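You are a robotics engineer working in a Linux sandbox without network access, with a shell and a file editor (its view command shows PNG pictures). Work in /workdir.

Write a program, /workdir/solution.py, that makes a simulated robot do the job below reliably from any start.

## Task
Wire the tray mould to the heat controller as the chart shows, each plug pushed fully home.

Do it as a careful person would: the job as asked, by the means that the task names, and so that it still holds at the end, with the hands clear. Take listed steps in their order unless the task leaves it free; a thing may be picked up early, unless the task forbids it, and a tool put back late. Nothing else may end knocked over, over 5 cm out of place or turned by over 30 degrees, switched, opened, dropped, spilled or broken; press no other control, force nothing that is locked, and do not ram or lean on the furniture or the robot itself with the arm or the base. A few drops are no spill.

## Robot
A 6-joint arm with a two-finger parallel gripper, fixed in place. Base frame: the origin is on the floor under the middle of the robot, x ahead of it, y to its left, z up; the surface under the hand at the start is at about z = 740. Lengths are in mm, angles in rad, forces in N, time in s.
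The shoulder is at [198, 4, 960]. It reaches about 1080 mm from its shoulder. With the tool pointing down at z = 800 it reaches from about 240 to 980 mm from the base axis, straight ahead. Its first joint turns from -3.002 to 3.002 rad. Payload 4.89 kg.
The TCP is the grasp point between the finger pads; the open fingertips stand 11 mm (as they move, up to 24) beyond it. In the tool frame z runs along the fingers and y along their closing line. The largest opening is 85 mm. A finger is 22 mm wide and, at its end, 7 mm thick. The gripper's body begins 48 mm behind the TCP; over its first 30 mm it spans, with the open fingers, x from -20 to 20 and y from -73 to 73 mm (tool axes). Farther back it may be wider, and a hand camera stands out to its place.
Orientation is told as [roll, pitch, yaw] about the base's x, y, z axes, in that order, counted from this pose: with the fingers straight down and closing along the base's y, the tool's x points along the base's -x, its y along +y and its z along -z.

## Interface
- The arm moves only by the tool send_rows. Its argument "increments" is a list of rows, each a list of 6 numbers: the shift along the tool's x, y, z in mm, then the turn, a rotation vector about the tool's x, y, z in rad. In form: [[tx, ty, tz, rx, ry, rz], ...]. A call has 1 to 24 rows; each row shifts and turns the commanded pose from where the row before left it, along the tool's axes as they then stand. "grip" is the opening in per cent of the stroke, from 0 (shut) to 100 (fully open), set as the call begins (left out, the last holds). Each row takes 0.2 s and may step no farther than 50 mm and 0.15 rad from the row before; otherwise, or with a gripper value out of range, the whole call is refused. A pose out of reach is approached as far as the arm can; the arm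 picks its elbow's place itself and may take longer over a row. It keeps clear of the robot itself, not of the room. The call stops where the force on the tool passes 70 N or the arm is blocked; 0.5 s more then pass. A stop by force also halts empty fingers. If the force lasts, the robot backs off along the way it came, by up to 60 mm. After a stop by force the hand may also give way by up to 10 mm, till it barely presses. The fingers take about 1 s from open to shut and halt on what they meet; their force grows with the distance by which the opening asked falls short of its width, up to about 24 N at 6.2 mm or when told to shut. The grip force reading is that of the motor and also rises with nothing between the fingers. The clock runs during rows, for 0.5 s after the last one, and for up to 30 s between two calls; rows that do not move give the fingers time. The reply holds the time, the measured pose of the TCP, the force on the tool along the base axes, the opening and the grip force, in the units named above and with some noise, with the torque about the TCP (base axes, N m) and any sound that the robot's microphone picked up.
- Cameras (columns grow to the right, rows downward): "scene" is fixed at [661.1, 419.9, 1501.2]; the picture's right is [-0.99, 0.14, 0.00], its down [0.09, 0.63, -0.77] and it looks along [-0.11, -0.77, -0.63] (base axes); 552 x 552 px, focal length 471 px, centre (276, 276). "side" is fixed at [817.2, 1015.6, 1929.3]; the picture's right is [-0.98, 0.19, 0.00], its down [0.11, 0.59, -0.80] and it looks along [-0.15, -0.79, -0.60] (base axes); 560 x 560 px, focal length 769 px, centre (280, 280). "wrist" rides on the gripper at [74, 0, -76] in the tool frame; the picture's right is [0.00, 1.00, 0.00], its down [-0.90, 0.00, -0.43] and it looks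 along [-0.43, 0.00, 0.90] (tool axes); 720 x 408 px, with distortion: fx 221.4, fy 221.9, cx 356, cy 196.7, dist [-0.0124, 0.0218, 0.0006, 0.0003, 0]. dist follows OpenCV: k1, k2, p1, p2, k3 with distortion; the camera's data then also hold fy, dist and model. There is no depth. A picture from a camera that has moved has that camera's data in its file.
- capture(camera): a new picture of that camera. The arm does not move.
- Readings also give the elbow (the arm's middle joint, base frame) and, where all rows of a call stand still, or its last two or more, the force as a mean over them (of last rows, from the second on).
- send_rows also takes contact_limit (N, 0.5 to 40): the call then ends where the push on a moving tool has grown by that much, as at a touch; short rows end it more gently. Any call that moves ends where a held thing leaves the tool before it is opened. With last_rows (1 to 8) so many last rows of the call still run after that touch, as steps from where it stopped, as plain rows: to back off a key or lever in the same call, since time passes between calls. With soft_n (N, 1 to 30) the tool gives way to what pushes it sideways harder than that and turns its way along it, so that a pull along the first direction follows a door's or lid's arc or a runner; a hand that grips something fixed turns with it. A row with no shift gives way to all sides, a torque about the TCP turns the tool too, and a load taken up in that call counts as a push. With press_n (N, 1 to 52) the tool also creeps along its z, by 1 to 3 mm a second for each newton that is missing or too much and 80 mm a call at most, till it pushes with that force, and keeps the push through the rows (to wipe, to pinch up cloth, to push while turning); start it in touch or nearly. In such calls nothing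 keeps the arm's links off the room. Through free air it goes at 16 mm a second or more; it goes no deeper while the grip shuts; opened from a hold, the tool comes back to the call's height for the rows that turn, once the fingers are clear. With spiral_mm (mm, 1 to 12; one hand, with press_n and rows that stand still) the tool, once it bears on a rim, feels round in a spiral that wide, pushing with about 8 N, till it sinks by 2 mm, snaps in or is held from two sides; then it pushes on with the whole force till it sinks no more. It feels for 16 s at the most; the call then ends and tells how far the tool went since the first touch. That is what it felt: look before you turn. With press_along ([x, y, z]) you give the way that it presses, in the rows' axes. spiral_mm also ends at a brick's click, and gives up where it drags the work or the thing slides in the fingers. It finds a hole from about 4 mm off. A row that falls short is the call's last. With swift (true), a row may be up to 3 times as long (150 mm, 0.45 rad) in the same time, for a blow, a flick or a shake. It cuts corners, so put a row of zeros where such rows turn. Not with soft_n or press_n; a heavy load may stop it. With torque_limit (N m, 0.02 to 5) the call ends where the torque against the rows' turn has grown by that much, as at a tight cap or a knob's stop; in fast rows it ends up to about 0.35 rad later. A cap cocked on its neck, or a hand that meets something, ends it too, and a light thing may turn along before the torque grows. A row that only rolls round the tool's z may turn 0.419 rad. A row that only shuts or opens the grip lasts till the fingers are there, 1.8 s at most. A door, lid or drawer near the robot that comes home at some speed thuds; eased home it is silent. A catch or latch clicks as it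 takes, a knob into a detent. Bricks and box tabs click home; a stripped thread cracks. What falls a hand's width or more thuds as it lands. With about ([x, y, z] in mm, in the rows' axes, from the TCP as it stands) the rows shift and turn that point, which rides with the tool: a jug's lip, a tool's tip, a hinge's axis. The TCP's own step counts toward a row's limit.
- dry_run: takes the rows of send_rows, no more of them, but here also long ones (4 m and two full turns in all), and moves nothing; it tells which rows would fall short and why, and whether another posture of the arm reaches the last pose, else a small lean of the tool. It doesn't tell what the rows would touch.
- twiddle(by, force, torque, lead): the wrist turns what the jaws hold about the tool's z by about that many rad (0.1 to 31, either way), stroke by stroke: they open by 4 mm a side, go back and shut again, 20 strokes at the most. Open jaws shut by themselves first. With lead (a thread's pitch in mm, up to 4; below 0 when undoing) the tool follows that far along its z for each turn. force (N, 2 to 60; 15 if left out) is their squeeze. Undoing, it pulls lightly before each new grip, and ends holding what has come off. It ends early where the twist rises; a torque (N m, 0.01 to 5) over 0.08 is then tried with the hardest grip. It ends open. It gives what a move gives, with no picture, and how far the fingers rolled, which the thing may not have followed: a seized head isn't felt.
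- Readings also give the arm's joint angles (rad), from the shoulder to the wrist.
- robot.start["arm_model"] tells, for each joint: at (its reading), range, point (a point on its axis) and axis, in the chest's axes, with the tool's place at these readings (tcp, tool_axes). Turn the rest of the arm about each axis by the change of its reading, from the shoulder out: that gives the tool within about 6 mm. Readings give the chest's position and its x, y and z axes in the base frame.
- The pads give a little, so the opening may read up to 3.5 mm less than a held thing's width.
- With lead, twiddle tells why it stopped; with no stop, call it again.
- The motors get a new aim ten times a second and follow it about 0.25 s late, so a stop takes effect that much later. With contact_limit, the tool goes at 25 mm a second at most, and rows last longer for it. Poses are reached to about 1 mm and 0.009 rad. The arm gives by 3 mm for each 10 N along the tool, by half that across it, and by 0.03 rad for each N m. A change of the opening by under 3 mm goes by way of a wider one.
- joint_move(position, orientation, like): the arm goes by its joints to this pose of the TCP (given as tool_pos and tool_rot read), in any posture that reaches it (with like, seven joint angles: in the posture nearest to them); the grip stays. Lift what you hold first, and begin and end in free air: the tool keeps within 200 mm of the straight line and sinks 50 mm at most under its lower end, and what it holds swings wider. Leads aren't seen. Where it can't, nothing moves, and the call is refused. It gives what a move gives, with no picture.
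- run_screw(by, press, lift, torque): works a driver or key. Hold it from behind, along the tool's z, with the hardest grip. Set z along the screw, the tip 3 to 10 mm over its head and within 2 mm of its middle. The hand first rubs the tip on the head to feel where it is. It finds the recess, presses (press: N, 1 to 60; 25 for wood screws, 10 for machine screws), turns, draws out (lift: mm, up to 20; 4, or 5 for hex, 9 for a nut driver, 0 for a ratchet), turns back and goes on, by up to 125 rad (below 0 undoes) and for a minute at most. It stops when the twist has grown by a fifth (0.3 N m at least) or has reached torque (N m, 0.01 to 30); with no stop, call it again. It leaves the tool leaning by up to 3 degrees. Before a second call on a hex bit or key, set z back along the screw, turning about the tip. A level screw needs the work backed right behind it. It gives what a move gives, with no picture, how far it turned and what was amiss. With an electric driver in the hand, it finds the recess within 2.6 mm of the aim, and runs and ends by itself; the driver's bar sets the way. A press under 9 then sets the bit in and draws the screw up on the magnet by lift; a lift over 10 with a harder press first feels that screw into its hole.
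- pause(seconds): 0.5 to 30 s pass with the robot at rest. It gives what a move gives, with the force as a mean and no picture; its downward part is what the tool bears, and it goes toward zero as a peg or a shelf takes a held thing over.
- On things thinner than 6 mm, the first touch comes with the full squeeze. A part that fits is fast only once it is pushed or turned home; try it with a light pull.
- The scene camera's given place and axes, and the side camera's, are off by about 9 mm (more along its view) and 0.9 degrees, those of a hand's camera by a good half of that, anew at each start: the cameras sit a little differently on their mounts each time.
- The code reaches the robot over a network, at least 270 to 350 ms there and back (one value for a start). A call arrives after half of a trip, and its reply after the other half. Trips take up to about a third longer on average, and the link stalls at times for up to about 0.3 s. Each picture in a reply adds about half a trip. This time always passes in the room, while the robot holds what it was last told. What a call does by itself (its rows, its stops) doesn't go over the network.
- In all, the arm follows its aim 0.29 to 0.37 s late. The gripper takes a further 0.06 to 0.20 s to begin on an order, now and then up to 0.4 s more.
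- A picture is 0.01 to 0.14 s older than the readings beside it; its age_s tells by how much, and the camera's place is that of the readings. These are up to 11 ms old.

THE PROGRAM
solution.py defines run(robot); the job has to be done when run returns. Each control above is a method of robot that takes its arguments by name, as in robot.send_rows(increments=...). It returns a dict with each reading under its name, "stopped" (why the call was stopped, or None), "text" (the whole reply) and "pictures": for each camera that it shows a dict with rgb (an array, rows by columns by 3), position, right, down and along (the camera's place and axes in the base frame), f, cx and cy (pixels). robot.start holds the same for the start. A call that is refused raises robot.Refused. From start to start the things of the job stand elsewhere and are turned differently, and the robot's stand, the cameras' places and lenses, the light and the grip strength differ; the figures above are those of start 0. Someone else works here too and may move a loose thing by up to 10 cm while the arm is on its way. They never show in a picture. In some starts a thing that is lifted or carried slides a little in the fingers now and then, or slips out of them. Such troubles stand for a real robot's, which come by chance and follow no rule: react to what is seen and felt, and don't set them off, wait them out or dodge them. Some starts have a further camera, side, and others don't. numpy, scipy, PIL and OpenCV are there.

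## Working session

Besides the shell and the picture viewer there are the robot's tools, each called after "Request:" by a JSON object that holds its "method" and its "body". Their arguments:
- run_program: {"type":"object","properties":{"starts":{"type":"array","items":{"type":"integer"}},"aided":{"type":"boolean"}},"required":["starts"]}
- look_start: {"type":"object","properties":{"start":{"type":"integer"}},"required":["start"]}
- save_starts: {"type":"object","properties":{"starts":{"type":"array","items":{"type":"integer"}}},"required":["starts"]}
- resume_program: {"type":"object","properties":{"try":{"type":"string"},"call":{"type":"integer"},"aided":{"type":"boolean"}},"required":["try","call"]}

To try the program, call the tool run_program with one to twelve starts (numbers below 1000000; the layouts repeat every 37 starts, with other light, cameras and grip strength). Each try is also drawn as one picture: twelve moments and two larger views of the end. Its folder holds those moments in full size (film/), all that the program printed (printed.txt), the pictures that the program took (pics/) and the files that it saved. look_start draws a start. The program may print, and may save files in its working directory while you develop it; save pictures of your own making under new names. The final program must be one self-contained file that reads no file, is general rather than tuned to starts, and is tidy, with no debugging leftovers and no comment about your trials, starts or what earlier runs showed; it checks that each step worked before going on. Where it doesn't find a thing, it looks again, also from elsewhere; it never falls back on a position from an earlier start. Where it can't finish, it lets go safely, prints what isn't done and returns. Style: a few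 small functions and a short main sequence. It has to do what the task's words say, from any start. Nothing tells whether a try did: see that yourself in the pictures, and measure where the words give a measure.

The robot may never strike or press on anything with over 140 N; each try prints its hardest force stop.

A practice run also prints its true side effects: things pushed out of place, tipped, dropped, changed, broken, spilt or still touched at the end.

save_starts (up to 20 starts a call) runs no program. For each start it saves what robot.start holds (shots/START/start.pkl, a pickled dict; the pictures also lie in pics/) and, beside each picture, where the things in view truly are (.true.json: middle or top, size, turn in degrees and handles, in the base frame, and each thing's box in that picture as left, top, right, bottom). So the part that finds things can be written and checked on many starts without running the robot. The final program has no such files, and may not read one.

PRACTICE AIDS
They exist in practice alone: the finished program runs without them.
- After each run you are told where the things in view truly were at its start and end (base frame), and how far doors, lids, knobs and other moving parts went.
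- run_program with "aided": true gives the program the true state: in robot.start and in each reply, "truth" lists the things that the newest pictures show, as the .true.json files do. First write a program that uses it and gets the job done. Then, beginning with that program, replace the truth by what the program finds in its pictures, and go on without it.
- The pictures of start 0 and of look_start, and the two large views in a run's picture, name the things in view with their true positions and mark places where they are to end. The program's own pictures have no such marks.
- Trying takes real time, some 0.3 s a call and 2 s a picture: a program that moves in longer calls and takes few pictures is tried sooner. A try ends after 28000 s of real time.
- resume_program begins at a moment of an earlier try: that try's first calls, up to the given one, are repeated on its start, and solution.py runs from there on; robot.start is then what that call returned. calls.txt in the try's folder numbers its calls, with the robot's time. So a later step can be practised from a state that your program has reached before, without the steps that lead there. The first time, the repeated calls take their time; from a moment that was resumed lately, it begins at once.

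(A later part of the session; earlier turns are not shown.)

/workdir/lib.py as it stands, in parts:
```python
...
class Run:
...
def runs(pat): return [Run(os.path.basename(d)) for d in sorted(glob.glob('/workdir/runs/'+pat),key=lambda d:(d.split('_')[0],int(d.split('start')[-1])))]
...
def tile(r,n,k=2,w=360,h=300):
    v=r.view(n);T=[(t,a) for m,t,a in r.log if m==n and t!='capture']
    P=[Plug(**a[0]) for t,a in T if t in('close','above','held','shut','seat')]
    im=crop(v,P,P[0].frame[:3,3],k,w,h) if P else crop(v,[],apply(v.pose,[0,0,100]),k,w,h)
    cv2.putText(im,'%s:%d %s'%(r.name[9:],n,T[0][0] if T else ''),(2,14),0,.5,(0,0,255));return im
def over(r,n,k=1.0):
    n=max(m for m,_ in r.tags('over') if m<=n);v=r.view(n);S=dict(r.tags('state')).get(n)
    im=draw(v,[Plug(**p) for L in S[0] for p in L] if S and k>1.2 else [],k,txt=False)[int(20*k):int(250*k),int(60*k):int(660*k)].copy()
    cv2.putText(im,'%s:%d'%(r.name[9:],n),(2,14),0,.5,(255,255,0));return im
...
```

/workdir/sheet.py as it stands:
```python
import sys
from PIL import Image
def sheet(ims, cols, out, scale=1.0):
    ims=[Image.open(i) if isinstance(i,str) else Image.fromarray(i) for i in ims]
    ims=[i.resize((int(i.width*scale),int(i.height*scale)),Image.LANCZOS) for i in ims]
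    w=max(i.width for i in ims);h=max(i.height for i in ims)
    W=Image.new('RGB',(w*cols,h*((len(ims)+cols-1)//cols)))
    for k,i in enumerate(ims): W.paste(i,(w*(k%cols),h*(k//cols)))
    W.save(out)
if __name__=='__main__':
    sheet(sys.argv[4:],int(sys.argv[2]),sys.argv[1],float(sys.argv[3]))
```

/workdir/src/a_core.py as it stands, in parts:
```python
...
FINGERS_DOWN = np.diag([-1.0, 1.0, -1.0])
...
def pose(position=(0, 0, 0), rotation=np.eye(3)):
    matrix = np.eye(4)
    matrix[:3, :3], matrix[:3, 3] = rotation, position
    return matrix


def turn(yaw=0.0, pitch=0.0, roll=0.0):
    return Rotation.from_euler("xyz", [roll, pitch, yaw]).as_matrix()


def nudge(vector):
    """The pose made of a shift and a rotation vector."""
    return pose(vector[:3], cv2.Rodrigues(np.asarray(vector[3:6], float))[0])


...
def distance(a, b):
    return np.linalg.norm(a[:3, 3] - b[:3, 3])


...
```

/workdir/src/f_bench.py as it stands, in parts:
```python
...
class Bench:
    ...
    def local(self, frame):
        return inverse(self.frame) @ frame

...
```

```bash
cd /workdir && cat src/g_leads.py; cat lib.py; tail -30 runs/019_start111/out.txt | cut -c1-220
```

```text
# ---------------------------------------------------------------- which two plugs share a lead

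def lead_costs(view, kind):
    """An image that is zero along leads of this kind and low where something may hide them."""
    tint = kind * cv2.GaussianBlur(view.tint, (0, 0), 0.6)
    ridge = np.clip(tint / np.maximum(cv2.dilate(tint, np.ones((5, 5))), 0.05), 0, 1)
    hidden = cv2.dilate(np.maximum(view.colour(-kind), view.light < 0.35 * np.median(view.light)), np.ones((3, 3)))
    return (1 - ridge) ** 2 * (1 - 0.8 * hidden)


def follow(view, costs, plug, bench_z, steps=31):
    """Ways from the plug to the middle of its lead, best first: rows of x, y, heading, cost and all points passed."""
    boot = apply(plug.frame, [BOOT_END, 0, 0])
    ways = np.array([[*apply(plug.frame, [BOOT_END, y, 0])[:2], heading(plug.frame) + np.pi, y * y / 8]
                     for y in np.arange(-4.5, 5, 1.5)])
    stride, bends = LEAD_LENGTH / 2 / steps, np.array([0, 1, -1, 2, -2, 3.5, -3.5, 6, -6, 9, -9]) * 0.055
    for step in range(steps):
        height = bench_z + LEAD_RADIUS + (boot[2] - bench_z - LEAD_RADIUS) * np.exp(-(step * stride / 110) ** 2)
        ways = np.repeat(ways, len(bends), 0)
        ways[:, 2:4] += np.resize(np.c_[bends, 15 * bends ** 2], (len(ways), 2))
        for _ in range(2):
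            ways[:, :2] += stride / 2 * np.c_[np.cos(ways[:, 2]), np.sin(ways[:, 2])]
            points = np.c_[ways[:, :2], np.full(len(ways), height)]
            ways[:, 3] += 2 * (1 - view.sample(1 - costs, points))
        ways = np.c_[ways, points][np.argsort(ways[:, 3])]
        distinct = np.unique(np.round(ways[:, :3] / [2.5, 2.5, 0.15]) @ [1e8, 1e4, 1], return_index=True)[1]
        ways = ways[np.sort(distinct)[:500]]
    return ways


def joining_cost(ways, others, slack):
    """The least cost of two half leads that meet, give or take slack in their length."""
    gap = others[None, :, :2] - ways[:, None, :2]
    bend = wrap(others[None, :, 2] + np.pi - ways[:, None, 2])
    middle, apart = ways[:, None, 2] + bend / 2, np.linalg.norm(gap, axis=2)
    aside = gap[..., 1] * np.cos(middle) - gap[..., 0] * np.sin(middle)
    cost = (aside / (2 + apart / 8)) ** 2 + 15 * bend ** 2 / (1 + apart / 8) + 4 * np.log1p((apart / slack) ** 2)
    return (ways[:, None, 3] + others[None, :, 3] + cost + apart / 10).min()


def trace(view, plugs, bench_z):
    """Notes where each plug's lead runs. Returns for each two plugs the cost of taking them for one lead's ends."""
    costs = lead_costs(view, plugs[0].kind)
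    ways = [follow(view, costs, plug, bench_z) for plug in plugs]
    for plug, way in zip(plugs, ways):
        plug.lead = way[0, 4:].reshape(-1, 3)
    table = np.zeros((len(plugs), len(plugs)))
    for i, j in itertools.combinations(range(len(plugs)), 2):
        slack = 30 if plugs[i].socket or plugs[j].socket else 10
        table[i, j] = table[j, i] = joining_cost(ways[i], ways[j], slack) - ways[i][0, 3] - ways[j][0, 3]
    trace.dbg = ways #DBG
    return np.minimum(table, 30)


class Leads:
    """The six plugs of one kind, followed from look to look, and the cost of each way to pair them."""

    def __init__(self):
        self.plugs, self.costs = [], np.zeros(len(PAIRINGS))
        self.handled = None            # the index of the plug that the hand has moved since the last look

    def update(self, view, plugs, bench_z):
        costs = self.carried_over(plugs) if self.plugs else 0.0
        trust = 0.25 if any(plug.socket for plug in plugs) else 0.5
        traced = trace(view, plugs, bench_z)[range(6), PAIRINGS].sum(1) / 2
        note('pairing', plugs[0].kind, 'kept', np.argmin(costs), np.ptp(np.sort(costs + 0 * traced)[:2]), 'traced', np.argmin(traced), np.ptp(np.sort(traced)[:2]), 'min score', min(p.score for p in plugs)) #DBG
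        self.plugs, self.costs, self.handled = plugs, costs + trust * traced, None

    def carried_over(self, plugs):
        """The costs for the plugs as they lie now. Plugs mostly stay put unless their lead was handled."""
        marks = [np.array([apply(plug.frame, grid([-20, 20], 0, 0)).ravel() for plug in some])
                 for some in (self.plugs, plugs)]
        moved = np.linalg.norm(marks[0][:, None] - marks[1], axis=2) / np.sqrt(2)
        still, shifted = ((1 + (moved / scale) ** 2) ** -2 / scale ** 2 for scale in (5, 50))
        orders = np.array(list(itertools.permutations(range(6))))
        costs = dict.fromkeys(map(tuple, PAIRINGS), np.inf)
        for pairing, cost in zip(PAIRINGS, self.costs - self.costs.min()):
            stirred = np.where(pairing == self.handled, 0.8, 0.1) * [1e-4 if p.socket else 1 for p in self.plugs]
            surprise = -np.log(still + stirred[:, None] * (shifted - still))[range(6), orders].sum(1)
            for order, total in zip(orders, cost + surprise):
                renamed = tuple(order[pairing[np.argsort(order)]])
                costs[renamed] = min(costs[renamed], total)
        return np.array(list(costs.values()))

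    def other_end(self, plug):
        """The plug at the other end of this one's lead, and how much more any other would cost."""
        ends = PAIRINGS[:, self.plugs.index(plug)]
        best = ends[np.argmin(self.costs)]
        return self.plugs[best], self.costs[ends != best].min() - self.costs.min()


def plugs_in_view(view, bench, kind, earlier):
    """The plugs of a kind in their sockets, then the loose ones; six at the most."""
    top = grid([-12, -6, 0, 6], [-5, 0, 5], PLUG_HALF[kind][2])
    seated = [Plug(kind, socket.frame, 1.0, socket) for socket in bench.sockets if socket.kind == kind
              and socket.filled and view.probe(kind, apply(socket.frame, top))[0].mean() > 0.5]
    loose = [replace(fit_plug([view], plug, LYING, (4, 3)), score=plug.score, overview=view)
             for plug in find_plugs(view, bench.frame, (-440, 70), (-640, 640), kind)
             if not bench.hides(view, plug.frame) and not any(covers(view, other, plug) for other in seated)]
    return (seated + [right_way_round(view, plug, earlier) for plug in loose])[:6]


def covers(view, plug, other):
    """Whether the other plug is seen through this one, and so is only its image."""
    sight = np.linspace(view.pose[:3, 3], other.frame[:3, 3], 200)
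    return (np.abs(apply(inverse(plug.frame), sight)) < plug.half + 2).all(1).any()


def survey(arm, bench, leads):
    """Finds all twelve plugs, from further places where one isn't seen well."""
    best = {kind: (0.0, None, None) for kind in leads}
    for position, lean in SURVEY_LOOKS:
        view = arm.look_from(bench.frame @ hand(position, 0, lean), opening=85)
        keep('over') #DBG
        for kind in leads:
            plugs = plugs_in_view(view, bench, kind, leads[kind].plugs)
            clarity = min(plug.score for plug in plugs) if len(plugs) == 6 else 0.0
            best[kind] = max(best[kind], (clarity, view, plugs), key=lambda seen: seen[0])
        if min(seen[0] for seen in best.values()) > 0.58:
            break
    for kind, (_, view, plugs) in best.items():
        if not plugs:
            raise Failed("not all plugs are to be seen")
        leads[kind].update(view, plugs, bench.frame[2, 3])
    for socket in bench.sockets:
        socket.filled = any(plug.socket is socket for plug in leads[socket.kind].plugs)
    audit(bench, leads) #DBG


import glob,pickle,json,time,sys,os
for _f in sorted(glob.glob('/workdir/src/*.py')): exec(compile(open(_f).read(),_f,'exec'))
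from sheet import sheet
np.set_printoptions(precision=2,suppress=True,linewidth=170)
_P=Plug
def Plug(*a,half=None,**k): return _P(*a,**k)
def start(s): return pickle.load(open(f'/workdir/shots/{s}/start.pkl','rb'))
def u8(a): return np.clip(a,0,255).astype(np.uint8)
note=print
def draw(view,plugs,k=2,im=None,txt=True):
    if im is None: im=cv2.resize(u8(view.rgb*150/np.percentile(view.rgb,70)),None,fx=k,fy=k,interpolation=cv2.INTER_CUBIC)
    px=lambda P:(view.project(P)+.5)*k-.5
    for p in plugs:
        pts,_=outline(p.half,apply(inverse(p.frame),view.pose[:3,3]),9)
        for q in px(apply(p.frame,pts)): cv2.circle(im,tuple(np.int32(q.round())),0,(0,0,255),1)
        a,b=np.int32(px(apply(p.frame,[[0,0,0],[30,0,0]])).round());cv2.line(im,tuple(a),tuple(b),(255,255,0),1)
        if txt: cv2.putText(im,'%.2f'%p.score+('E' if p.half[2]>p.half[1] else ''),tuple(b+[4,4]),0,.4,(0,0,0))
    return im
from PIL import Image
class Run:
    def __init__(s,name):
        s.dir=glob.glob('/workdir/runs/'+name)[-1]; s.log=pickle.load(open(s.dir+'/log.pkl','rb')); s.name=os.path.basename(s.dir)
        c=s.tags('cal')
        if c: s.panels,s.cor=c[-1][1]; s.bench=Bench(s.panels); s.B=s.bench.frame
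        else: s.cor=np.eye(4)
    def tags(s,t): return [(n,a) for n,tag,a in s.log if tag==t]
    def pic(s,n,c='wrist'):
        F=sorted((f for f in glob.glob(s.dir+'/pics/*.png') if '/000_' not in f),key=lambda f:int(os.path.basename(f).split('_')[0]));f=F[[k for k,_ in s.tags('capture')].index(n)]
        p=json.load(open(f[:-3]+'json'));p['rgb']=np.array(Image.open(f));return p
    def view(s,n): return View(s.pic(n),s.cor)
    def truth(s,n):
        T=dict(s.tags('capture'))[n][1].get('truth') or []
        return [Plug(k,pose(x['centre'],turn(np.radians(x['yaw']+90)))@pose([-1.2,0,0]),x['foot_top_z'][1]-740) for x in T if 'plug' in x['name'] for k in [RED if 'heater' in x['name'] else GREEN]]
def runs(pat): return [Run(os.path.basename(d)) for d in sorted(glob.glob('/workdir/runs/'+pat),key=lambda d:(d.split('_')[0],int(d.split('start')[-1])))]
def crop(v,P,c,k=2,w=300,h=300,txt=False):
    im=draw(v,P,k,txt=txt);c=np.int32(v.project(c)*k);im=np.pad(im,((h,h),(w,w),(0,0)));return im[c[1]+h//2:c[1]+h+h//2,c[0]+w//2:c[0]+w+w//2].copy()
def tile(r,n,k=2,w=360,h=300):
    v=r.view(n);T=[(t,a) for m,t,a in r.log if m==n and t!='capture']
    P=[Plug(**a[0]) for t,a in T if t in('close','above','held','shut','seat')]
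    im=crop(v,P,P[0].frame[:3,3],k,w,h) if P else crop(v,[],apply(v.pose,[0,0,100]),k,w,h)
    cv2.putText(im,'%s:%d %s'%(r.name[9:],n,T[0][0] if T else ''),(2,14),0,.5,(0,0,255));return im
def over(r,n,k=1.0):
    n=max(m for m,_ in r.tags('over') if m<=n);v=r.view(n);S=dict(r.tags('state')).get(n)
    im=draw(v,[Plug(**p) for L in S[0] for p in L] if S and k>1.2 else [],k,txt=False)[int(20*k):int(250*k),int(60*k):int(660*k)].copy()
    cv2.putText(im,'%s:%d'%(r.name[9:],n),(2,14),0,.5,(255,255,0));return im
class Plain:
    """a run without a log: recalibrated from its pictures"""
    def __init__(s,name):
        s.dir=glob.glob('/workdir/runs/'+name)[-1]; s.name=os.path.basename(s.dir)
        F=sorted(glob.glob(s.dir+'/pics/*.png'),key=lambda f:int(os.path.basename(f).split('_')[0]))
        s.first=[f for f in F if '/000_' in f]; s.F=[f for f in F if '/000_' not in f]
        s.calls=[int(l.split()[0]) for l in open(s.dir+'/calls.txt') if 'capture' in l]
        c='/workdir/v/cal_%s.pkl'%s.name
        if not os.path.exists(c):
            panels=max((spot_panels(View(s.load(f))) for f in s.first),key=lambda g:g[0])[1]
            panels,_,good=adjust([View(s.load(s.F[0]))],panels,find_labels,50,1.5,mount_play=0.01)
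            views=[]
            for f in s.F[1:17]:
                v=View(s.load(f))
                if v.given[2,3]>975: break
                views.append(v)
            for a in ((find_labels,30,1.5),(find_labels,8,1.5),(find_rings,4,.3),(find_rings,2,.3)): panels,cor,good=adjust(views,panels,*a)
            pickle.dump((panels,cor,len(views),good),open(c,'wb'))
        s.panels,s.cor,s.nv,s.good=pickle.load(open(c,'rb')); s.bench=Bench(s.panels); s.B=s.bench.frame
    def load(s,f):
        p=json.load(open(f[:-3]+'json'));p['rgb']=np.array(Image.open(f));return p
    def view(s,i): return View(s.load(s.F[i]),s.cor)
    def eye(s,i): return apply(inverse(s.B),json.load(open(s.F[i][:-3]+'json'))['position'])
    def overs(s): return [i for i in range(s.nv+2,len(s.F)) if s.eye(i)[2]>330 and abs(s.eye(i)[1])<30 and abs(s.eye(i)[0]+228)<15]
[40 72] close [-51.7 123.7   6.5  -0.   -0.1  60.3] 6.5 0.93 way 3.0
[42 76] Traceback (most recent call last):
  File "solution.py", line 1290, in run
    try: _run(Spy(robot))
         ~~~~^^^^^^^^^^^^
  File "solution.py", line 1245, in run
    wire(arm, bench)
    ~~~~^^^^^^^^^^^^
  File "solution.py", line 1228, in wire
    advance(arm, bench, leads, socket)
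    ~~~~~~~^^^^^^^^^^^^^^^^^^^^^^^^^^^
  File "solution.py", line 1209, in advance
    if move_one([plug, *beside], least):
       ~~~~~~~~^^^^^^^^^^^^^^^^^^^^^^^^
  File "solution.py", line 1194, in move_one
    return any(move_clear(arm, bench, leads, plug, None if plug is wanted else socket, least) for plug in plugs)
  File "solution.py", line 1194, in <genexpr>
    return any(move_clear(arm, bench, leads, plug, None if plug is wanted else socket, least) for plug in plugs)
               ~~~~~~~~~~^^^^^^^^^^^^^^^^^^^^^^^^^^^^^^^^^^^^^^^^^^^^^^^^^^^^^^^^^^^^^^^^^^^^
  File "solution.py", line 1148, in move_clear
    for place in free_places(bench, plug, own.other_end(plug)[0], neighbours, socket)[:45] if grips else []:
                 ~~~~~~~~~~~^^^^^^^^^^^^^^^^^^^^^^^^^^^^^^^^^^^^^^^^^^^^^^^^^^^^^^^^^
  File "solution.py", line 917, in free_places
    cost = (shift + 2 * drag - 4 * space - 15 * min(space, 5) + 60 * under_lead(bench, frame, socket, 72)
                                                                     ~~~~~~~~~~^^^^^^^^^^^^^^^^^^^^^^^^^^
  File "solution.py", line 869, in under_lead
    return x > -145 - margin and max(min(span) - y, y - max(span)) < margin + x / 4
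                                     ~~~^^^^^^
ValueError: min() iterable argument is empty
```

```bash
cd /workdir && head -20 runs/019_start111/out.txt | cut -c1-200; echo; sed -n '8,75p' runs/019_start141/out.txt | cut -c1-200; grep -n "seat" runs/019_start141/out.txt | cut -c1-200
```

```text
[2 5] rough 0.36
[34 56] fine [48, 48] [  -4.2    1.1   -5.5   -9.4    9.1   -3.5  701.4 -302.   -45.   486.4 -517.   -45.   782. ]
[36 61] chart 1 0 [1.  0.9 1. ] 0.21
[36 61] chart 1 1 [1. 1. 1.] 0.3
[36 61] chart -1 0 [1. 1. 1.] 0.2
[36 61] chart -1 1 [1. 1. 1.] 0.31
[38 67] pairing 1 kept 0 0.0 traced 9 59.11 min score 0.84
[38 67] pairing -1 kept 0 0.0 traced 13 51.89 min score 0.77
[38 67] ===== S3
[40 72] close [-51.7 123.7   6.5  -0.   -0.1  60.3] 6.5 0.93 way 3.0
[42 76] Traceback (most recent call last):
  File "solution.py", line 1290, in run
    try: _run(Spy(robot))
         ~~~~^^^^^^^^^^^^
  File "solution.py", line 1245, in run
    wire(arm, bench)
    ~~~~^^^^^^^^^^^^
  File "solution.py", line 1228, in wire
    advance(arm, bench, leads, socket)
    ~~~~~~~^^^^^^^^^^^^^^^^^^^^^^^^^^^

[38 62] pairing -1 kept 0 0.0 traced 2 55.16 min score 0.82
[38 62] ===== S3
[40 68] close [-220.8  337.2    6.5   -0.    -0.1   90.5] 6.5 1.0 way 2.93
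[40 68] PLUG S3 1
[42 72] above [ 0.  -0.3  0.1 -0.6 -1.5  0.5] 1.0 1.0 grip [ -1.    0.   -2.3   0.  -14.3   0. ]
[46 79] down [ 0.5  0.1  0.4 -0.   0.1  0.4] [0.4, 0.4, -0.5]
[47 81] shut 24.8 [0.6, 0.1, 0.8]
[51 87] held [ 1.  -0.7  0.5 -0.  -1.6  0.3] 0.96 true [1.  0.  0.5] 90
[53 92] enter [-8.8  0.2 -0.4  0.4  0.1  0.1] [-5.   2.5 -0.2]
[53 92]   push -8.84 5.01
[54 94]   push -5.05 11.47
[55 96]   !  snap
[55 96]   push -0.85 15.02
[56 97]   push -0.08 23.76
[57 99]   eased [-0.2  0.4 -0.4  0.1  0.3  0.2] [-4.4  2.4 -0.7]
[61 105] pairing 1 kept 12 18.55 traced 12 54.9 min score 0.65
[61 105] pairing -1 kept 11 12.72 traced 11 53.99 min score 0.81
[61 105] ===== HA
[63 111] close [-107.  -300.     9.     0.3   -0.2  -91.4] 9.0 0.98 way 2.0
[63 111] PLUG HA 1
[65 116] above [-0.  -0.1  0.   1.7  0.1 -1. ] 1.0 1.0 grip [ -1.1   0.   -4.5   0.  -14.3   0. ]
[67 120] down [ 0.1  0.4 -0.3 -0.1  0.1  0.2] [0.1, -0.5, 0.7]
[68 121] shut 18.1 [-0.2, 0.4, 0.1]
[72 128] held [ 0.4 -0.9 -0.5  0.1 -1.8  0.1] 1.0 true [-0.6 -0.3  0.1] 90
[74 132] enter [-6.9  0.8  0.3 -0.   0.2  0.2] [-2.9  2.4  2.1]
[74 132]   push -6.86 2.88
[75 134]   push -3.87 11.27
[76 136]   !  snap
[76 136]   push 0.3 13.71
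[77 138]   push 0.88 23.19
[78 140]   eased [ 0.8  0.7 -0.5 -0.1  0.6  0.1] [-2.8  1.4  0.1]
[82 146] pairing 1 kept 11 14.83 traced 11 29.28 min score 0.61
[82 146] pairing -1 kept 12 20.52 traced 12 36.22 min score 0.86
[82 146] ===== H3
[82 146] MARGIN 22.15
[84 151] close [-88.1 238.8   9.    0.   -0.1  86.8] 9.0 0.62 way 1.66
[84 151] COVERED 0
[84 151] PLUG H3 1
[86 155] above [ 2.8  0.2  0.8 -0.2  2.  -0.8] 0.54 0.7 grip [ -1.1   0.   -0.8   0.  -14.3   0. ]
[89 160] down [-0.9  0.1 -0.1  0.1  0.2 -0.3] [-0.5, 0.2, 0.1]
[90 162] shut 18.0 [-0.1, 0.5, -0.1]
[94 168] held [ 5.8 -0.6 -0.9  0.  -1.7  0.3] 1.0 true [ 4.2 -0.  -0.2] 90
[97 177] FAILED a plug slid in the fingers
[101 184] pairing 1 kept 8 10.51 traced 8 21.38 min score 0.64
[101 184] pairing -1 kept 13 11.11 traced 13 34.43 min score 0.83
[101 184] ===== H3
[101 184] MARGIN 18.02
[103 190] close [-157.8  165.3    9.    -0.2   -0.2   81.1] 9.0 0.91 way 1.0
[103 190] EDGE -157.32 inf
[103 190] MOVE from [-157.8  165.3] to [-107.8  180.3] width 18.0 least 1
[105 194] above [ 0.1 -0.1 -0.4 -1.1 -1.2  1.4] 0.91 0.91 grip [ -1.1   0.   -0.8   0.  -14.3   0. ]
[108 199] down [-0.3 -0.5 -0.1 -0.1  0.2  0.1] [-0.1, 0.0, 0.4]
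[109 201] shut 18.0 [-0.1, 0.7, -0.1]
[116 213] pairing 1 kept 11 11.11 traced 11 40.78 min score 0.66
[116 213] pairing -1 kept 10 19.28 traced 10 34.08 min score 0.85
[116 213] ===== H3
[116 213] MARGIN 28.21
[118 219] close [-68.  245.9  14.4  20.9  -2.   18.8] 9.0 0.83 way 1.94
[118 219] COVERED 0
[118 219] PLUG H3 1
[120 222] above [ 0.3 -0.6 -1.6 19.   3.5 -2.7] 0.93 0.91 grip [ -1.1   0.   -0.8   0.  -14.3   0. ]
[125 230] down [ 0.1  0.9 -1.4 -0.1  0.1 -0.5] [-1.0, -2.1, 2.6]
[126 232] shut 18.0 [-0.2, 1.4, 0.8]
[130 237] held [ 1.4 -0.9 -1.3  0.2 -0.4  0.1] 0.94 true [ 1.   0.1 -0.4] 89
[136 246] enter [-8.4  0.6  0.8  0.3 -0.1 -0.1] [-2.9  2.4  0.8]
[136 246]   push -8.37 2.89
[137 248]   push -4.85 10.69
[138 250]   !  snap
291:[483 884] seat SC [ 0.1 -0.1] 0.82 true None
292:[485 886] seat SB [ 0.1 -0.2] 0.82 true [-0.5  0.6 -0.2] 91
293:[487 888] seat SA [ 0.1 -0.2] 0.82 true [-0.5  0.4 -0.2] 90
294:[489 890] seat HC [-0.2 -0.1] 0.81 true [-0.2  1.  -0.2] 91
295:[491 892] seat HB [0.1 0.3] 0.81 true [-0.2  0.8 -0.2] 90
296:[493 894] seat HA [-0.1 -0.2] 0.81 true [-0.2  0.7 -0.2] 90
297:[495 896] seat S3 [-0.   0.1] 0.82 true [-0.7  0.9 -0.2] 90
298:[497 898] seat H3 [-0.4  0.3] 0.81 true [ 0.4  0.7 -0.2] 91
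299:[499 900] seat S2 [0.3 0.2] 0.82 true None
300:[501 902] seat H2 [-0.2  0.3] 0.81 true [-0.3  1.1 -0.2] 90
301:[503 904] seat S1 [0.2 0.1] 0.82 true [ 0.2  0.9 -0.2] 91
302:[505 906] seat H1 [-0.1 -0. ] 0.81 true [-0.2  0.8 -0.2] 91
```

View /workdir/runs/019_start141/film.png

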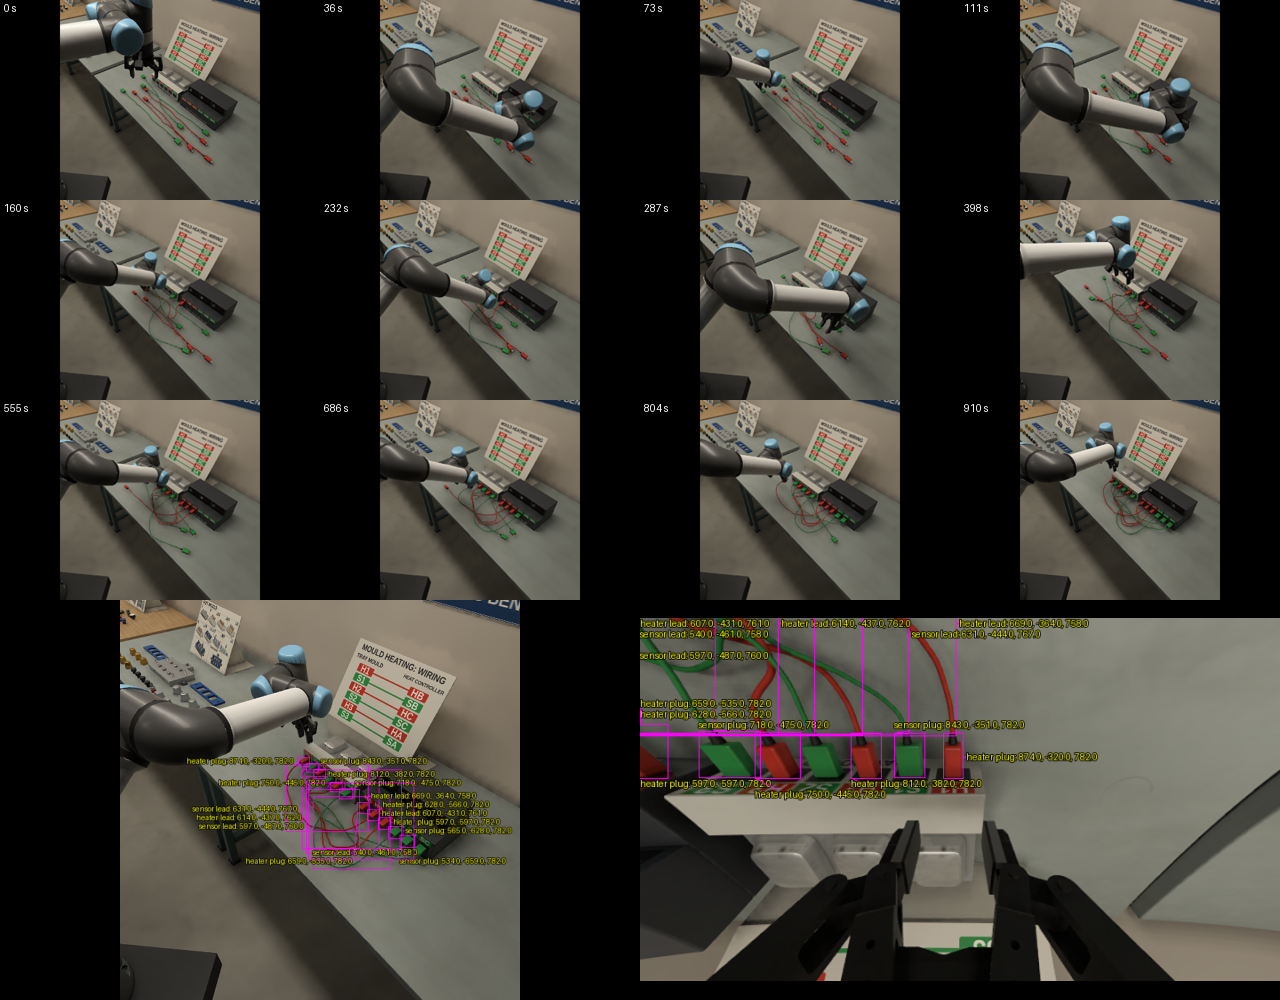

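```bash
cd /workdir && awk -F'[][ ]' '$2>=335 && $2<=415' runs/019_start123/out.txt | cut -c1-200; python - <<'E'
from lib import *
r=Run('019_start123')
for n,tag,a in r.log:
    if 388<=n<=398 and tag=='send_rows':
        k,rep=a
        p=pose(rep['tool_pos'],turn(*rep['tool_rot'][::-1])@FINGERS_DOWN)
        print(n,len(k['increments']),{x:y for x,y in k.items() if x!='increments'},r.bench.local(p)[:3,3],rep['force'],rep['gripper_width'],rep['stopped'])
E
```

```text
[336 647] above [-0.6  2.4  4.7 -6.1  9.8 -4.1] 0.74 0.83 grip [ -1.1   0.   -4.5   0.  -14.3   0. ]
[341 656] down [-0.3  0.2 -0.1  0.3 -0.5 -0.2] [-1.2, -0.3, 0.3]
[342 658] shut 18.1 [-0.2, 0.6, -0.3]
[346 665] held [ 4.9 -0.4 -1.1 -0.1 -4.9  0.5] 0.98 true [ 5.7 -0.3 -2.2] 96
[349 674] FAILED a plug slid in the fingers
[353 683] pairing 1 kept 1 13.9 traced 1 12.74 min score 0.8
[353 683] pairing -1 kept 10 12.57 traced 10 30.84 min score 0.91
[353 683] ===== H2
[353 683] MARGIN 17.08
[355 689] close [-121.6  268.2    9.    -0.3    0.    91.4] 9.0 0.96 way 2.0
[355 689] PLUG H2 1
[357 694] above [-0.3  1.1  2.2 -4.6  4.3 -3. ] 0.86 0.96 grip [ -1.1   0.   -4.5   0.  -14.3   0. ]
[363 704] down [-1.  -0.6 -0.4  0.2  0.   0. ] [-0.3, -0.6, 1.0]
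[364 706] shut 18.2 [0.0, 0.6, 0.4]
[368 713] held [ 2.9 -0.8 -0.4 -0.  -2.8  0.4] 0.98 true [ 3.3  0.4 -0.7] 93
[374 724] enter [-9.5  0.5 -0.5 -0.2 -0.   0.2] [-4.5 -1.2 -0.3]
[374 724]   push -9.51 4.5
[375 726]   push -5.61 11.14
[376 728]   !  snap
[376 728]   push -2.76 19.91
[377 730]   push -0.0 19.95
[378 731]   eased [-0.2  0.7 -0.7 -0.2 -0.1  0.3] [-1.1  0.3 -0.3]
[382 737] pairing 1 kept 2 17.08 traced 2 11.8 min score 0.9
[382 737] pairing -1 kept 6 17.16 traced 6 37.9 min score 0.91
[382 737] ===== SA
[382 737] MARGIN 26.63
[384 743] close [-124.  -191.3    6.5    0.1   -0.1  -62.5] 6.5 0.97 way 2.52
[384 743] MOVE from [-124.  -191.3] to [-114.  -221.3] width 25.0 least 1
[386 748] above [-0.1 -0.2  0.1  1.3 -0.8  0.3] 0.91 1.0 grip [ -1.    0.   -2.3   0.  -14.3   0. ]
[392 758] down [-0.6 -0.  -0.5  0.1 -0.1  0. ] [0.1, -0.1, -0.8]
[393 760] shut 24.9 [-1.0, -0.4, 0.3]
[395 762]   ! stopped in row 6: the force on the tool passed its limit at 70 N (the readings are from af 
[399 770] pairing 1 kept 2 17.45 traced 2 12.46 min score 0.84
[399 770] pairing -1 kept 9 17.31 traced 9 32.83 min score 0.9
[399 770] ===== SA
[399 770] MARGIN 25.52
[401 776] close [ -49.5 -260.8    6.5    0.    -0.   -88.4] 6.5 0.98 way 2.58
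[401 776] MOVE from [ -49.5 -260.8] to [ -89.5 -275.8] width 34.0 least 1
[403 780] above [-0.1 -0.   0.   1.2 -0.4 -0.9] 1.0 1.0 grip [ -0.   -3.    3.4  22.5 -22.5  88. ]
[409 790] down [-0.2  0.9  0.4 -0.1 -0.1  0. ] [0.8, -1.0, -0.4]
[410 792] shut 34.1 [-0.9, -1.0, 0.5]
388 2 {} [-129.46 -181.77   46.95] [-0.2, 0.6, 0.4] 32.4 None
389 2 {} [-129.03 -180.78   46.75] [-0.8, 0.7, -0.5] 32.4 None
390 2 {} [-129.67 -181.27   45.75] [-0.8, -0.6, 0.1] 32.4 None
391 2 {} [-129.46 -181.34   46.85] [0.2, 0.9, 0.5] 32.4 None
392 5 {'contact_limit': 8} [-127.12 -185.8    27.65] [0.1, -0.1, -0.8] 32.4 None
393 2 {'grip': 0.0} [-127.26 -185.94   27.65] [-1.0, -0.4, 0.3] 24.9 None
395 6 {} [-117.94 -213.95   25.65] [-0.4, 1.2, 1.2] 25.2 stopped in row 6: the force on the tool passed its limit at 70 N (the readings are from after the stop); the commanded pose is now the measured one
396 2 {'grip': 37.88235294117648} [-117.59 -213.17   25.35] [0.9, 0.4, 1.6] 32.2 None
397 6 {} [-121.05 -208.01  124.75] [0.0, 0.0, 0.1] 32.2 None
398 11 {'grip': 100.0} [-151.88   -1.73  279.05] [0.1, -0.5, 0.0] 85.2 None
```

```bash
cd /workdir && python - <<'E'
from lib import *
r=Run('019_start123')
for n,tag,a in r.log:
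    if 383<=n<=412 and tag=='send_rows':
        k,rep=a
        p=pose(rep['tool_pos'],turn(*rep['tool_rot'][::-1])@FINGERS_DOWN)
        print(n,len(k['increments']),rep['time_s'],r.bench.local(p)[:3,3],np.array(rep['tool_rot']),np.array(rep['joint angles']))
        if n==395: print(np.array(k['increments'])); print(rep['text'][:900])
sheet([tile(r,384),tile(r,386),tile(r,394),over(r,399)[:300,:360*1] if 0 else tile(r,401)],4,'v/a.png')
sheet([over(r,382,1.5),over(r,399,1.5)],1,'v/b.png')
E
```

```text
383 8 743.4 [ -80.6  -192.32   95.05] [ 0.   -0.2  -0.78] [-1.11  0.79  0.    1.33  2.31  1.5  -0.32]
385 13 748.0 [-132.   -178.09   24.95] [-0.   -0.25 -1.87] [-1.03  0.82  0.    1.5   2.49  1.76  0.83]
387 2 750.1 [-131.43 -181.06   44.45] [-0.   -0.25 -1.87] [-1.03  0.79  0.    1.5   2.45  1.76  0.82]
388 2 751.5 [-129.46 -181.77   46.95] [-0.   -0.25 -1.87] [-1.03  0.79  0.    1.49  2.45  1.76  0.82]
389 2 753.0 [-129.03 -180.78   46.75] [-0.   -0.25 -1.87] [-1.03  0.79  0.    1.49  2.45  1.76  0.82]
390 2 754.4 [-129.67 -181.27   45.75] [-0.   -0.25 -1.87] [-1.03  0.79  0.    1.49  2.45  1.76  0.82]
391 2 755.8 [-129.46 -181.34   46.85] [-0.   -0.25 -1.87] [-1.03  0.79  0.    1.49  2.45  1.76  0.82]
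392 5 757.8 [-127.12 -185.8    27.65] [-0.   -0.25 -1.87] [-1.04  0.83  0.    1.48  2.48  1.76  0.82]
393 2 759.6 [-127.26 -185.94   27.65] [ 0.01 -0.25 -1.87] [-1.04  0.82  0.    1.49  2.48  1.75  0.81]
395 6 762.5 [-117.94 -213.95   25.65] [ 0.01 -0.25 -1.87] [-1.07  0.85  0.    1.44  2.47  1.75  0.78]
[[ -2.96   0.03 -11.63   0.     0.     0.  ]
 [ -8.39  -2.27   8.16   0.    -0.    -0.  ]
 [ -8.38  -2.26   8.16   0.    -0.    -0.  ]
 [ -8.38  -2.26   8.17   0.    -0.    -0.  ]
 [  2.47   0.     9.69   0.     0.     0.  ]
 [  0.     0.     0.     0.     0.     0.  ]]
time_s: 762.5
tool_pos: [500.0, -619.8, 765.9]
tool_rot: [0.005, -0.251, -1.873]
force: [-0.4, 1.2, 1.2]
wrist_torque: [0.01, 0.06, -0.01]
gripper_width: 25.2
grasp_force: 20.3
joint angles: [-1.075, 0.848, 0.0, 1.443, 2.473, 1.745, 0.782]
elbow: [213.8, -277.5, 1240.3]
joints allow a turn about the tool's z of: [2.269, -3.84]
chest position: [0.1, -0.1, 959.8]
chest axes: [[1.0, -0.0001, 0.0001], [0.0001, 1.0, 0.0], [-0.0001, 0.0, 1.0]]
stops so far: 1, the hardest at 70 N
stopped in row 6: the force on the tool passed its limit at 70 N (the readings are from after the stop); the commanded pose is now the measured one
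396 2 764.3 [-117.59 -213.17   25.35] [ 0.01 -0.25 -1.87] [-1.07  0.85  0.    1.45  2.48  1.75  0.78]
397 6 766.5 [-121.05 -208.01  124.75] [ 0.01 -0.25 -1.87] [-1.07  0.7   0.    1.42  2.3   1.75  0.79]
398 11 769.8 [-151.88   -1.73  279.05] [ 0.   -0.05 -0.78] [-0.86  0.52  0.    1.24  1.81  1.56 -0.07]
400 10 776.2 [  -2.91 -263.83  123.25] [ 0.01 -0.2  -0.79] [-1.16  0.97  0.    0.9   2.06  1.49 -0.37]
402 7 779.6 [ -78.15 -261.83   55.35] [ 0.   -0.5  -0.76] [-1.24  0.84  0.    1.52  2.81  1.34 -0.43]
404 2 781.6 [ -72.91 -260.7    48.35] [ 0.   -0.5  -0.77] [-1.23  0.86  0.    1.5   2.82  1.35 -0.41]
405 2 783.0 [ -72.84 -260.77   48.35] [ 0.   -0.5  -0.77] [-1.23  0.86  0.    1.5   2.82  1.35 -0.41]
406 2 784.5 [ -74.11 -261.34   47.45] [ 0.   -0.5  -0.77] [-1.23  0.86  0.    1.51  2.83  1.35 -0.41]
407 2 786.0 [ -72.98 -260.77   47.35] [ 0.   -0.5  -0.77] [-1.23  0.87  0.    1.5   2.83  1.35 -0.41]
408 2 787.5 [ -73.9  -260.42   48.45] [ 0.   -0.5  -0.77] [-1.23  0.86  0.    1.51  2.83  1.35 -0.41]
409 5 789.6 [ -63.44 -260.     30.35] [ 0.   -0.5  -0.77] [-1.23  0.91  0.    1.47  2.84  1.36 -0.4 ]
410 2 791.5 [ -63.3  -260.28   30.75] [ 0.01 -0.49 -0.78] [-1.23  0.91  0.    1.46  2.82  1.36 -0.4 ]
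412 7 794.5 [-103.32 -276.11   44.65] [ 0.01 -0.5  -0.76] [-1.27  0.83  0.    1.59  2.86  1.33 -0.46]
```

```bash
cd /workdir && cat > t31.py <<'E'
from lib import *
for r in runs(sys.argv[1]):
    aim=None;was=0
    for n,tag,a in r.log:
        if tag=='send_rows':
            k,rep=a
            p=pose(rep['tool_pos'],turn(*rep['tool_rot'][::-1])@FINGERS_DOWN)
            if aim is None: aim=p.copy(); continue
            for row in k['increments']: aim=aim@nudge(row)
            if rep['stopped'] or 'press_n' in k: aim=p.copy()
            d=distance(aim,p)
            if d>6 and was<=6:
                print(r.name,n,len(k['increments']),'off',(p-aim)[:3,3],r.bench.local(p)[:3,3] if hasattr(r,'bench') else '',rep['force'],[l for l in rep['text'].split('\n')[12:]][:3])
            was=d
E
python t31.py '019_*' | cut -c1-400 | head -40
```

```text
019_start99 3 7 off [-0.9  -7.01  0.6 ] [-35.17 149.07 159.18] [-0.4, -1.0, -0.1] ['chest axes: [[1.0, 0.0, 0.0], [0.0, 1.0, 0.0], [0.0, 0.0, 1.0]]']
019_start99 41 17 off [ 4.17 -4.72 -1.07] [-203.88  271.42   55.38] [1.0, 0.5, 0.3] ['chest axes: [[1.0, 0.0, 0.0], [0.0, 1.0, 0.0], [0.0, 0.0, 1.0]]']
019_start99 66 11 off [-1.19 -4.61 -5.23] [ -75.18 -341.3   121.88] [-0.3, 0.1, 0.2] ['chest axes: [[1.0, -0.0001, 0.0], [0.0001, 1.0, 0.0], [0.0, 0.0, 1.0]]']
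019_start99 117 5 off [-3.94  3.81 -2.96] [-23.44  85.85  62.28] [-21.3, 18.5, 3.5] ['chest axes: [[1.0, 0.0, 0.0006], [0.0, 1.0, -0.0005], [-0.0006, 0.0005, 1.0]]']
019_start99 121 7 off [ 3.52 -4.49 -4.38] [-147.62    0.02  277.88] [0.7, 0.6, -0.6] ['chest axes: [[1.0, 0.0, 0.0], [0.0, 1.0, 0.0], [0.0, 0.0, 1.0]]']
019_start99 142 4 off [-4.34  3.84 -2.26] [-21.41 -85.62  59.98] [-21.2, 19.1, 2.3] ['chest axes: [[1.0, 0.0, 0.0005], [0.0, 1.0, -0.0005], [-0.0005, 0.0005, 1.0]]']
019_start99 175 8 off [ 4.12 -2.39 -6.18] [-148.68    1.93  276.08] [0.1, -0.4, 0.3] ['chest axes: [[1.0, 0.0, 0.0], [0.0, 1.0, 0.0], [0.0, 0.0, 1.0]]']
019_start99 208 4 off [-4.21  4.59 -1.16] [ -21.98 -130.03   59.18] [-19.5, 16.4, 5.9] ['chest axes: [[1.0, 0.0, 0.0005], [0.0, 1.0, -0.0005], [-0.0005, 0.0005, 1.0]]']
019_start99 227 9 off [ 2.82 -2.09 -5.48] [-149.81    1.23  276.78] [-0.8, 0.1, -0.5] ['chest axes: [[1.0, 0.0, 0.0], [0.0, 1.0, 0.0], [0.0, 0.0, 1.0]]']
019_start99 250 4 off [ 4.68 -2.44 -3.34] [-30.79 174.1  123.68] [-0.4, -1.4, -0.5] []
019_start99 272 5 off [-4.72  5.94 -3.61] [ -23.12 -173.73   62.58] [-21.5, 21.7, 6.0] ['chest axes: [[1.0, 0.0, 0.0006], [0.0, 1.0, -0.0006], [-0.0006, 0.0006, 1.0]]']
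019_start99 316 2 off [ 3.38 -3.26 -4.04] [-22.01 217.37  61.78] [-0.2, -0.2, 0.1] ['chest axes: [[1.0, 0.0, 0.0], [0.0, 1.0, 0.0], [0.0, 0.0, 1.0]]']
019_start99 342 4 off [-3.82  4.58 -2.26] [ -24.32 -218.06   62.18] [-17.4, 16.2, 3.8] ['chest axes: [[1.0, 0.0, 0.0005], [0.0, 1.0, -0.0004], [-0.0005, 0.0004, 1.0]]']
019_start99 349 10 off [ 2.37 -7.25  2.01] [-202.88  304.51  129.38] [-0.3, 0.5, 0.4] ['chest axes: [[1.0, 0.0, 0.0], [0.0, 1.0, 0.0], [0.0, 0.0, 1.0]]']
019_start99 365 2 off [ 3.74 -4.42 -1.63] [-41.17 262.42  60.78] [-0.4, -0.5, 0.4] []
019_start99 392 5 off [-4.9   5.52 -3.26] [ -25.6  -262.04   63.58] [-18.1, 18.1, 3.3] ['chest axes: [[1.0, 0.0, 0.0005], [0.0, 1.0, -0.0005], [-0.0005, 0.0005, 1.0]]']
019_start99 399 10 off [-0.32 -3.82 -6.39] [  -7.22 -263.74  122.58] [0.2, -0.2, -0.2] ['chest axes: [[1.0, -0.0001, 0.0], [0.0001, 1.0, 0.0], [0.0, 0.0, 1.0]]']
019_start105 54 5 off [-3.93  6.09  3.27] [-24.75  42.57  62.24] [-11.3, 11.9, 4.6] ['chest axes: [[1.0, 0.0, 0.0004], [0.0, 1.0, -0.0003], [-0.0004, 0.0003, 1.0]]', 'heard: snap']
019_start105 78 5 off [-6.72  7.55  1.96] [-22.79 -41.43  60.14] [-17.2, 17.4, 3.4] ['chest axes: [[1.0, 0.0, 0.0005], [0.0, 1.0, -0.0005], [-0.0005, 0.0005, 1.0]]']
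019_start105 104 5 off [-4.37  3.8   1.85] [-28.06  86.91  60.14] [-8.7, 7.3, 2.3] ['chest axes: [[1.0, 0.0, 0.0002], [0.0, 1.0, -0.0002], [-0.0002, 0.0002, 1.0]]']
019_start105 112 10 off [-4.48  5.79  2.49] [ -42.88 -269.61  125.74] [-0.8, -0.8, -0.4] ['chest axes: [[1.0, -0.0001, 0.0], [0.0001, 1.0, 0.0], [0.0, 0.0, 1.0]]']
019_start105 128 5 off [-3.87  5.82  2.16] [-28.39 -85.2   63.74] [-6.1, 6.9, 2.4] ['chest axes: [[1.0, 0.0, 0.0002], [0.0, 1.0, -0.0002], [-0.0002, 0.0002, 1.0]]']
019_start105 152 8 off [-5.04  4.48  1.12] [-154.59   -1.23  279.94] [0.3, -0.3, 0.0] ['chest axes: [[1.0, -0.0001, 0.0], [0.0001, 1.0, 0.0], [0.0, 0.0, 1.0]]']
019_start105 171 5 off [-3.91  5.12  2.66] [-27.97 130.82  66.54] [-8.4, 8.0, 2.9] ['chest axes: [[1.0, 0.0, 0.0003], [0.0, 1.0, -0.0002], [-0.0003, 0.0002, 1.0]]']
019_start105 179 10 off [-4.94  4.38  1.38] [-124.07 -324.17  125.04] [0.0, 0.5, -0.3] ['chest axes: [[1.0, -0.0001, 0.0], [0.0001, 1.0, 0.0], [0.0, 0.0, 1.0]]']
019_start105 194 6 off [-5.03  5.69  0.1 ] [-101.3  -322.2   123.64] [-0.1, -0.1, 0.8] []
019_start105 216 5 off [-4.88  5.09 -0.24] [ -27.21 -128.97   60.34] [-6.6, 3.5, -1.5] ['chest axes: [[1.0, 0.0, 0.0001], [0.0, 1.0, -0.0001], [-0.0001, 0.0001, 1.0]]']
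019_start105 240 5 off [-4.35  5.26  0.93] [-28.03 174.73  60.74] [-7.5, 5.4, 1.8] ['chest axes: [[1.0, 0.0, 0.0002], [0.0, 1.0, -0.0002], [-0.0002, 0.0002, 1.0]]']
019_start105 246 8 off [-5.74  4.38  1.12] [-155.01   -1.79  279.94] [-0.7, 0.1, 0.7] ['chest axes: [[1.0, 0.0, 0.0], [0.0, 1.0, 0.0], [0.0, 0.0, 1.0]]']
019_start105 254 2 off [-4.45  4.38 -0.77] [-116.88 -182.12   50.14] [-0.3, 0.2, -0.1] []
019_start105 256 2 off [-3.56  5.02 -0.85] [-116.53 -181.2    49.94] [0.3, 0.5, -0.4] []
019_start105 260 7 off [-4.1   4.79 -1.02] [-121.14 -217.19   42.24] [-0.7, 0.9, 0.2] []
019_start105 284 8 off [-4.91  4.51  1.01] [ -33.16 -173.8    63.54] [-0.5, 1.4, 0.8] ['chest axes: [[1.0, 0.0, 0.0001], [0.0, 1.0, -0.0001], [-0.0001, 0.0001, 1.0]]']
019_start105 289 2 off [-4.15  4.23  1.16] [ -23.05 -173.45   63.64] [0.4, 0.0, 0.5] ['chest axes: [[1.0, 0.0, 0.0], [0.0, 1.0, 0.0], [0.0, 0.0, 1.0]]']
019_start105 306 10 off [-5.14  3.58  0.72] [-154.02   -1.94  279.54] [-0.7, -0.1, -0.3] ['chest axes: [[1.0, -0.0001, 0.0], [0.0001, 1.0, 0.0], [0.0, 0.0, 1.0]]']
019_start105 324 7 off [-3.61  4.85  0.37] [-32.68 218.15  63.54] [-2.1, 4.4, 0.9] ['chest axes: [[1.0, 0.0, 0.0], [0.0, 1.0, -0.0001], [0.0, 0.0001, 1.0]]']
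019_start105 333 9 off [-3.5   4.98  0.4 ] [ -79.49 -213.17  123.84] [-0.8, -0.4, -0.2] ['chest axes: [[1.0, -0.0001, 0.0], [0.0001, 1.0, 0.0], [0.0, 0.0, 1.0]]']
019_start105 351 8 off [-4.14  5.12 -1.18] [ -32.75 -217.5    61.74] [-1.0, 3.5, 1.4] ['chest axes: [[1.0, 0.0, 0.0], [0.0, 1.0, -0.0001], [0.0, 0.0001, 1.0]]']
019_start105 356 2 off [-4.27  3.92 -1.64] [ -22.92 -218.42   61.24] [-0.7, 0.0, -0.2] ['chest axes: [[1.0, 0.0, 0.0], [0.0, 1.0, 0.0], [0.0, 0.0, 1.0]]']
019_start105 372 10 off [-2.74  5.48 -1.98] [-153.67    1.11  276.84] [-0.2, 0.6, 0.6] ['chest axes: [[1.0, -0.0001, 0.0], [0.0001, 1.0, 0.0], [0.0, 0.0, 1.0]]']Traceback (most recent call last):
  File "/workdir/t31.py", line 13, in <module>
    print(r.name,n,len(k['increments']),'off',(p-aim)[:3,3],r.bench.local(p)[:3,3] if hasattr(r,'bench') else '',rep['force'],[l for l in rep['text'].split('\n')[12:]][:3])
    ~~~~~^^^^^^^^^^^^^^^^^^^^^^^^^^^^^^^^^^^^^^^^^^^^^^^^^^^^^^^^^^^^^^^^^^^^^^^^^^^^^^^^^^^^^^^^^^^^^^^^^^^^^^^^^^^^^^^^^^^^^^^^^^^^^^^^^^^^^^^^^^^^^^^^^^^^^^^^^^^^^^^^^^^
BrokenPipeError: [Errno 32] Broken pipe
```

```bash
cd /workdir && cat > t31.py <<'E'
from lib import *
for r in runs(sys.argv[1]):
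    aim=None;was=np.zeros(3);mx=0
    for n,tag,a in r.log:
        if tag=='send_rows':
            k,rep=a
            p=pose(rep['tool_pos'],turn(*rep['tool_rot'][::-1])@FINGERS_DOWN)
            if aim is None: aim=p.copy(); continue
            for row in k['increments']: aim=aim@nudge(row)
            if rep['stopped'] or 'press_n' in k: aim=p.copy(); was=np.zeros(3)
            d=(p-aim)[:3,3]
            rest=not np.any(k['increments'][-1])
            if np.linalg.norm(rep['force'])<4:
                mx=max(mx,np.linalg.norm(d))
                if np.linalg.norm(d-was)>float(sys.argv[2]):
                    print(r.name,n,len(k['increments']),'rest',rest,'off',was,'->',d,r.bench.local(p)[:3,3] if hasattr(r,'bench') else '',[l for l in rep['text'].split('\n')[11:] if 'chest' not in l][:3])
                was=d
    print(r.name,'max',round(mx,1))
E
python t31.py '01[89]_*' 7 | cut -c1-300 | head -70
```

```text
018_start75 max 6.0
018_start84 max 6.2
018_start85 max 6.6
018_start86 max 5.4
018_start89 max 5.4
018_start92 max 9.2
018_start96 max 4.8
018_start99 66 11 rest True off [ 3.97 -0.46 -3.46] -> [ 0.05 -5.52 -6.59] [ -74.87 -342.55  122.19] []
018_start99 273 8 rest True off [ 0.16 -4.03 -3.77] -> [ -4.82  -3.07 -10.56] [-64.17  -4.48 321.69] []
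018_start99 max 13.0
018_start100 186 12 rest True off [ 0.19 -0.02  0.3 ] -> [ 4.05 -7.49 -0.  ] [-49.2  385.75 125.  ] []
018_start100 max 8.5
018_start105 max 5.3
018_start108 max 5.7
018_start109 max 4.4
019_start99 3 7 rest True off [0. 0. 0.] -> [-0.9  -7.01  0.6 ] [-35.17 149.07 159.18] []
019_start99 66 11 rest True off [ 4.92 -0.49 -2.78] -> [-1.19 -4.61 -5.23] [ -75.18 -341.3   121.88] []
019_start99 399 10 rest True off [ 2.52 -3.49  1.92] -> [-0.32 -3.82 -6.39] [  -7.22 -263.74  122.58] []
019_start99 max 7.9
019_start105 max 8.6
019_start108 max 5.1
019_start111 max 4.7
019_start123 330 6 rest False off [1.3  0.11 1.39] -> [  0.1    1.52 -29.43] [-102.16  263.84   95.35] []
019_start123 max 31.7
019_start132 max 7.5
019_start133 39 11 rest True off [-0.45 -2.92 -1.17] -> [-3.73  3.05 -3.04] [-70.82 360.52 121.38] []
019_start133 404 11 rest True off [-2.15 -0.81 -3.92] -> [-6.42  4.77 -3.62] [-129.61 -338.61  121.38] []
019_start133 430 10 rest True off [-7.49  1.24 -4.12] -> [ 0.05 -0.31 -0.52] [-149.75   -0.19  279.48] []
019_start133 max 8.8
019_start136 224 16 rest True off [ 0.48 -2.68 -1.99] -> [ 5.28  3.36 -0.89] [-173.37  221.22   54.8 ] []
019_start136 max 6.3
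019_start137 max 7.1
019_start141 max 6.3
019_start142 199 6 rest False off [ 0.6  -0.77  0.61] -> [-0.02  0.4  -6.51] [-100.31 -322.76  118.43] []
019_start142 max 13.6
019_start145 max 8.2
```

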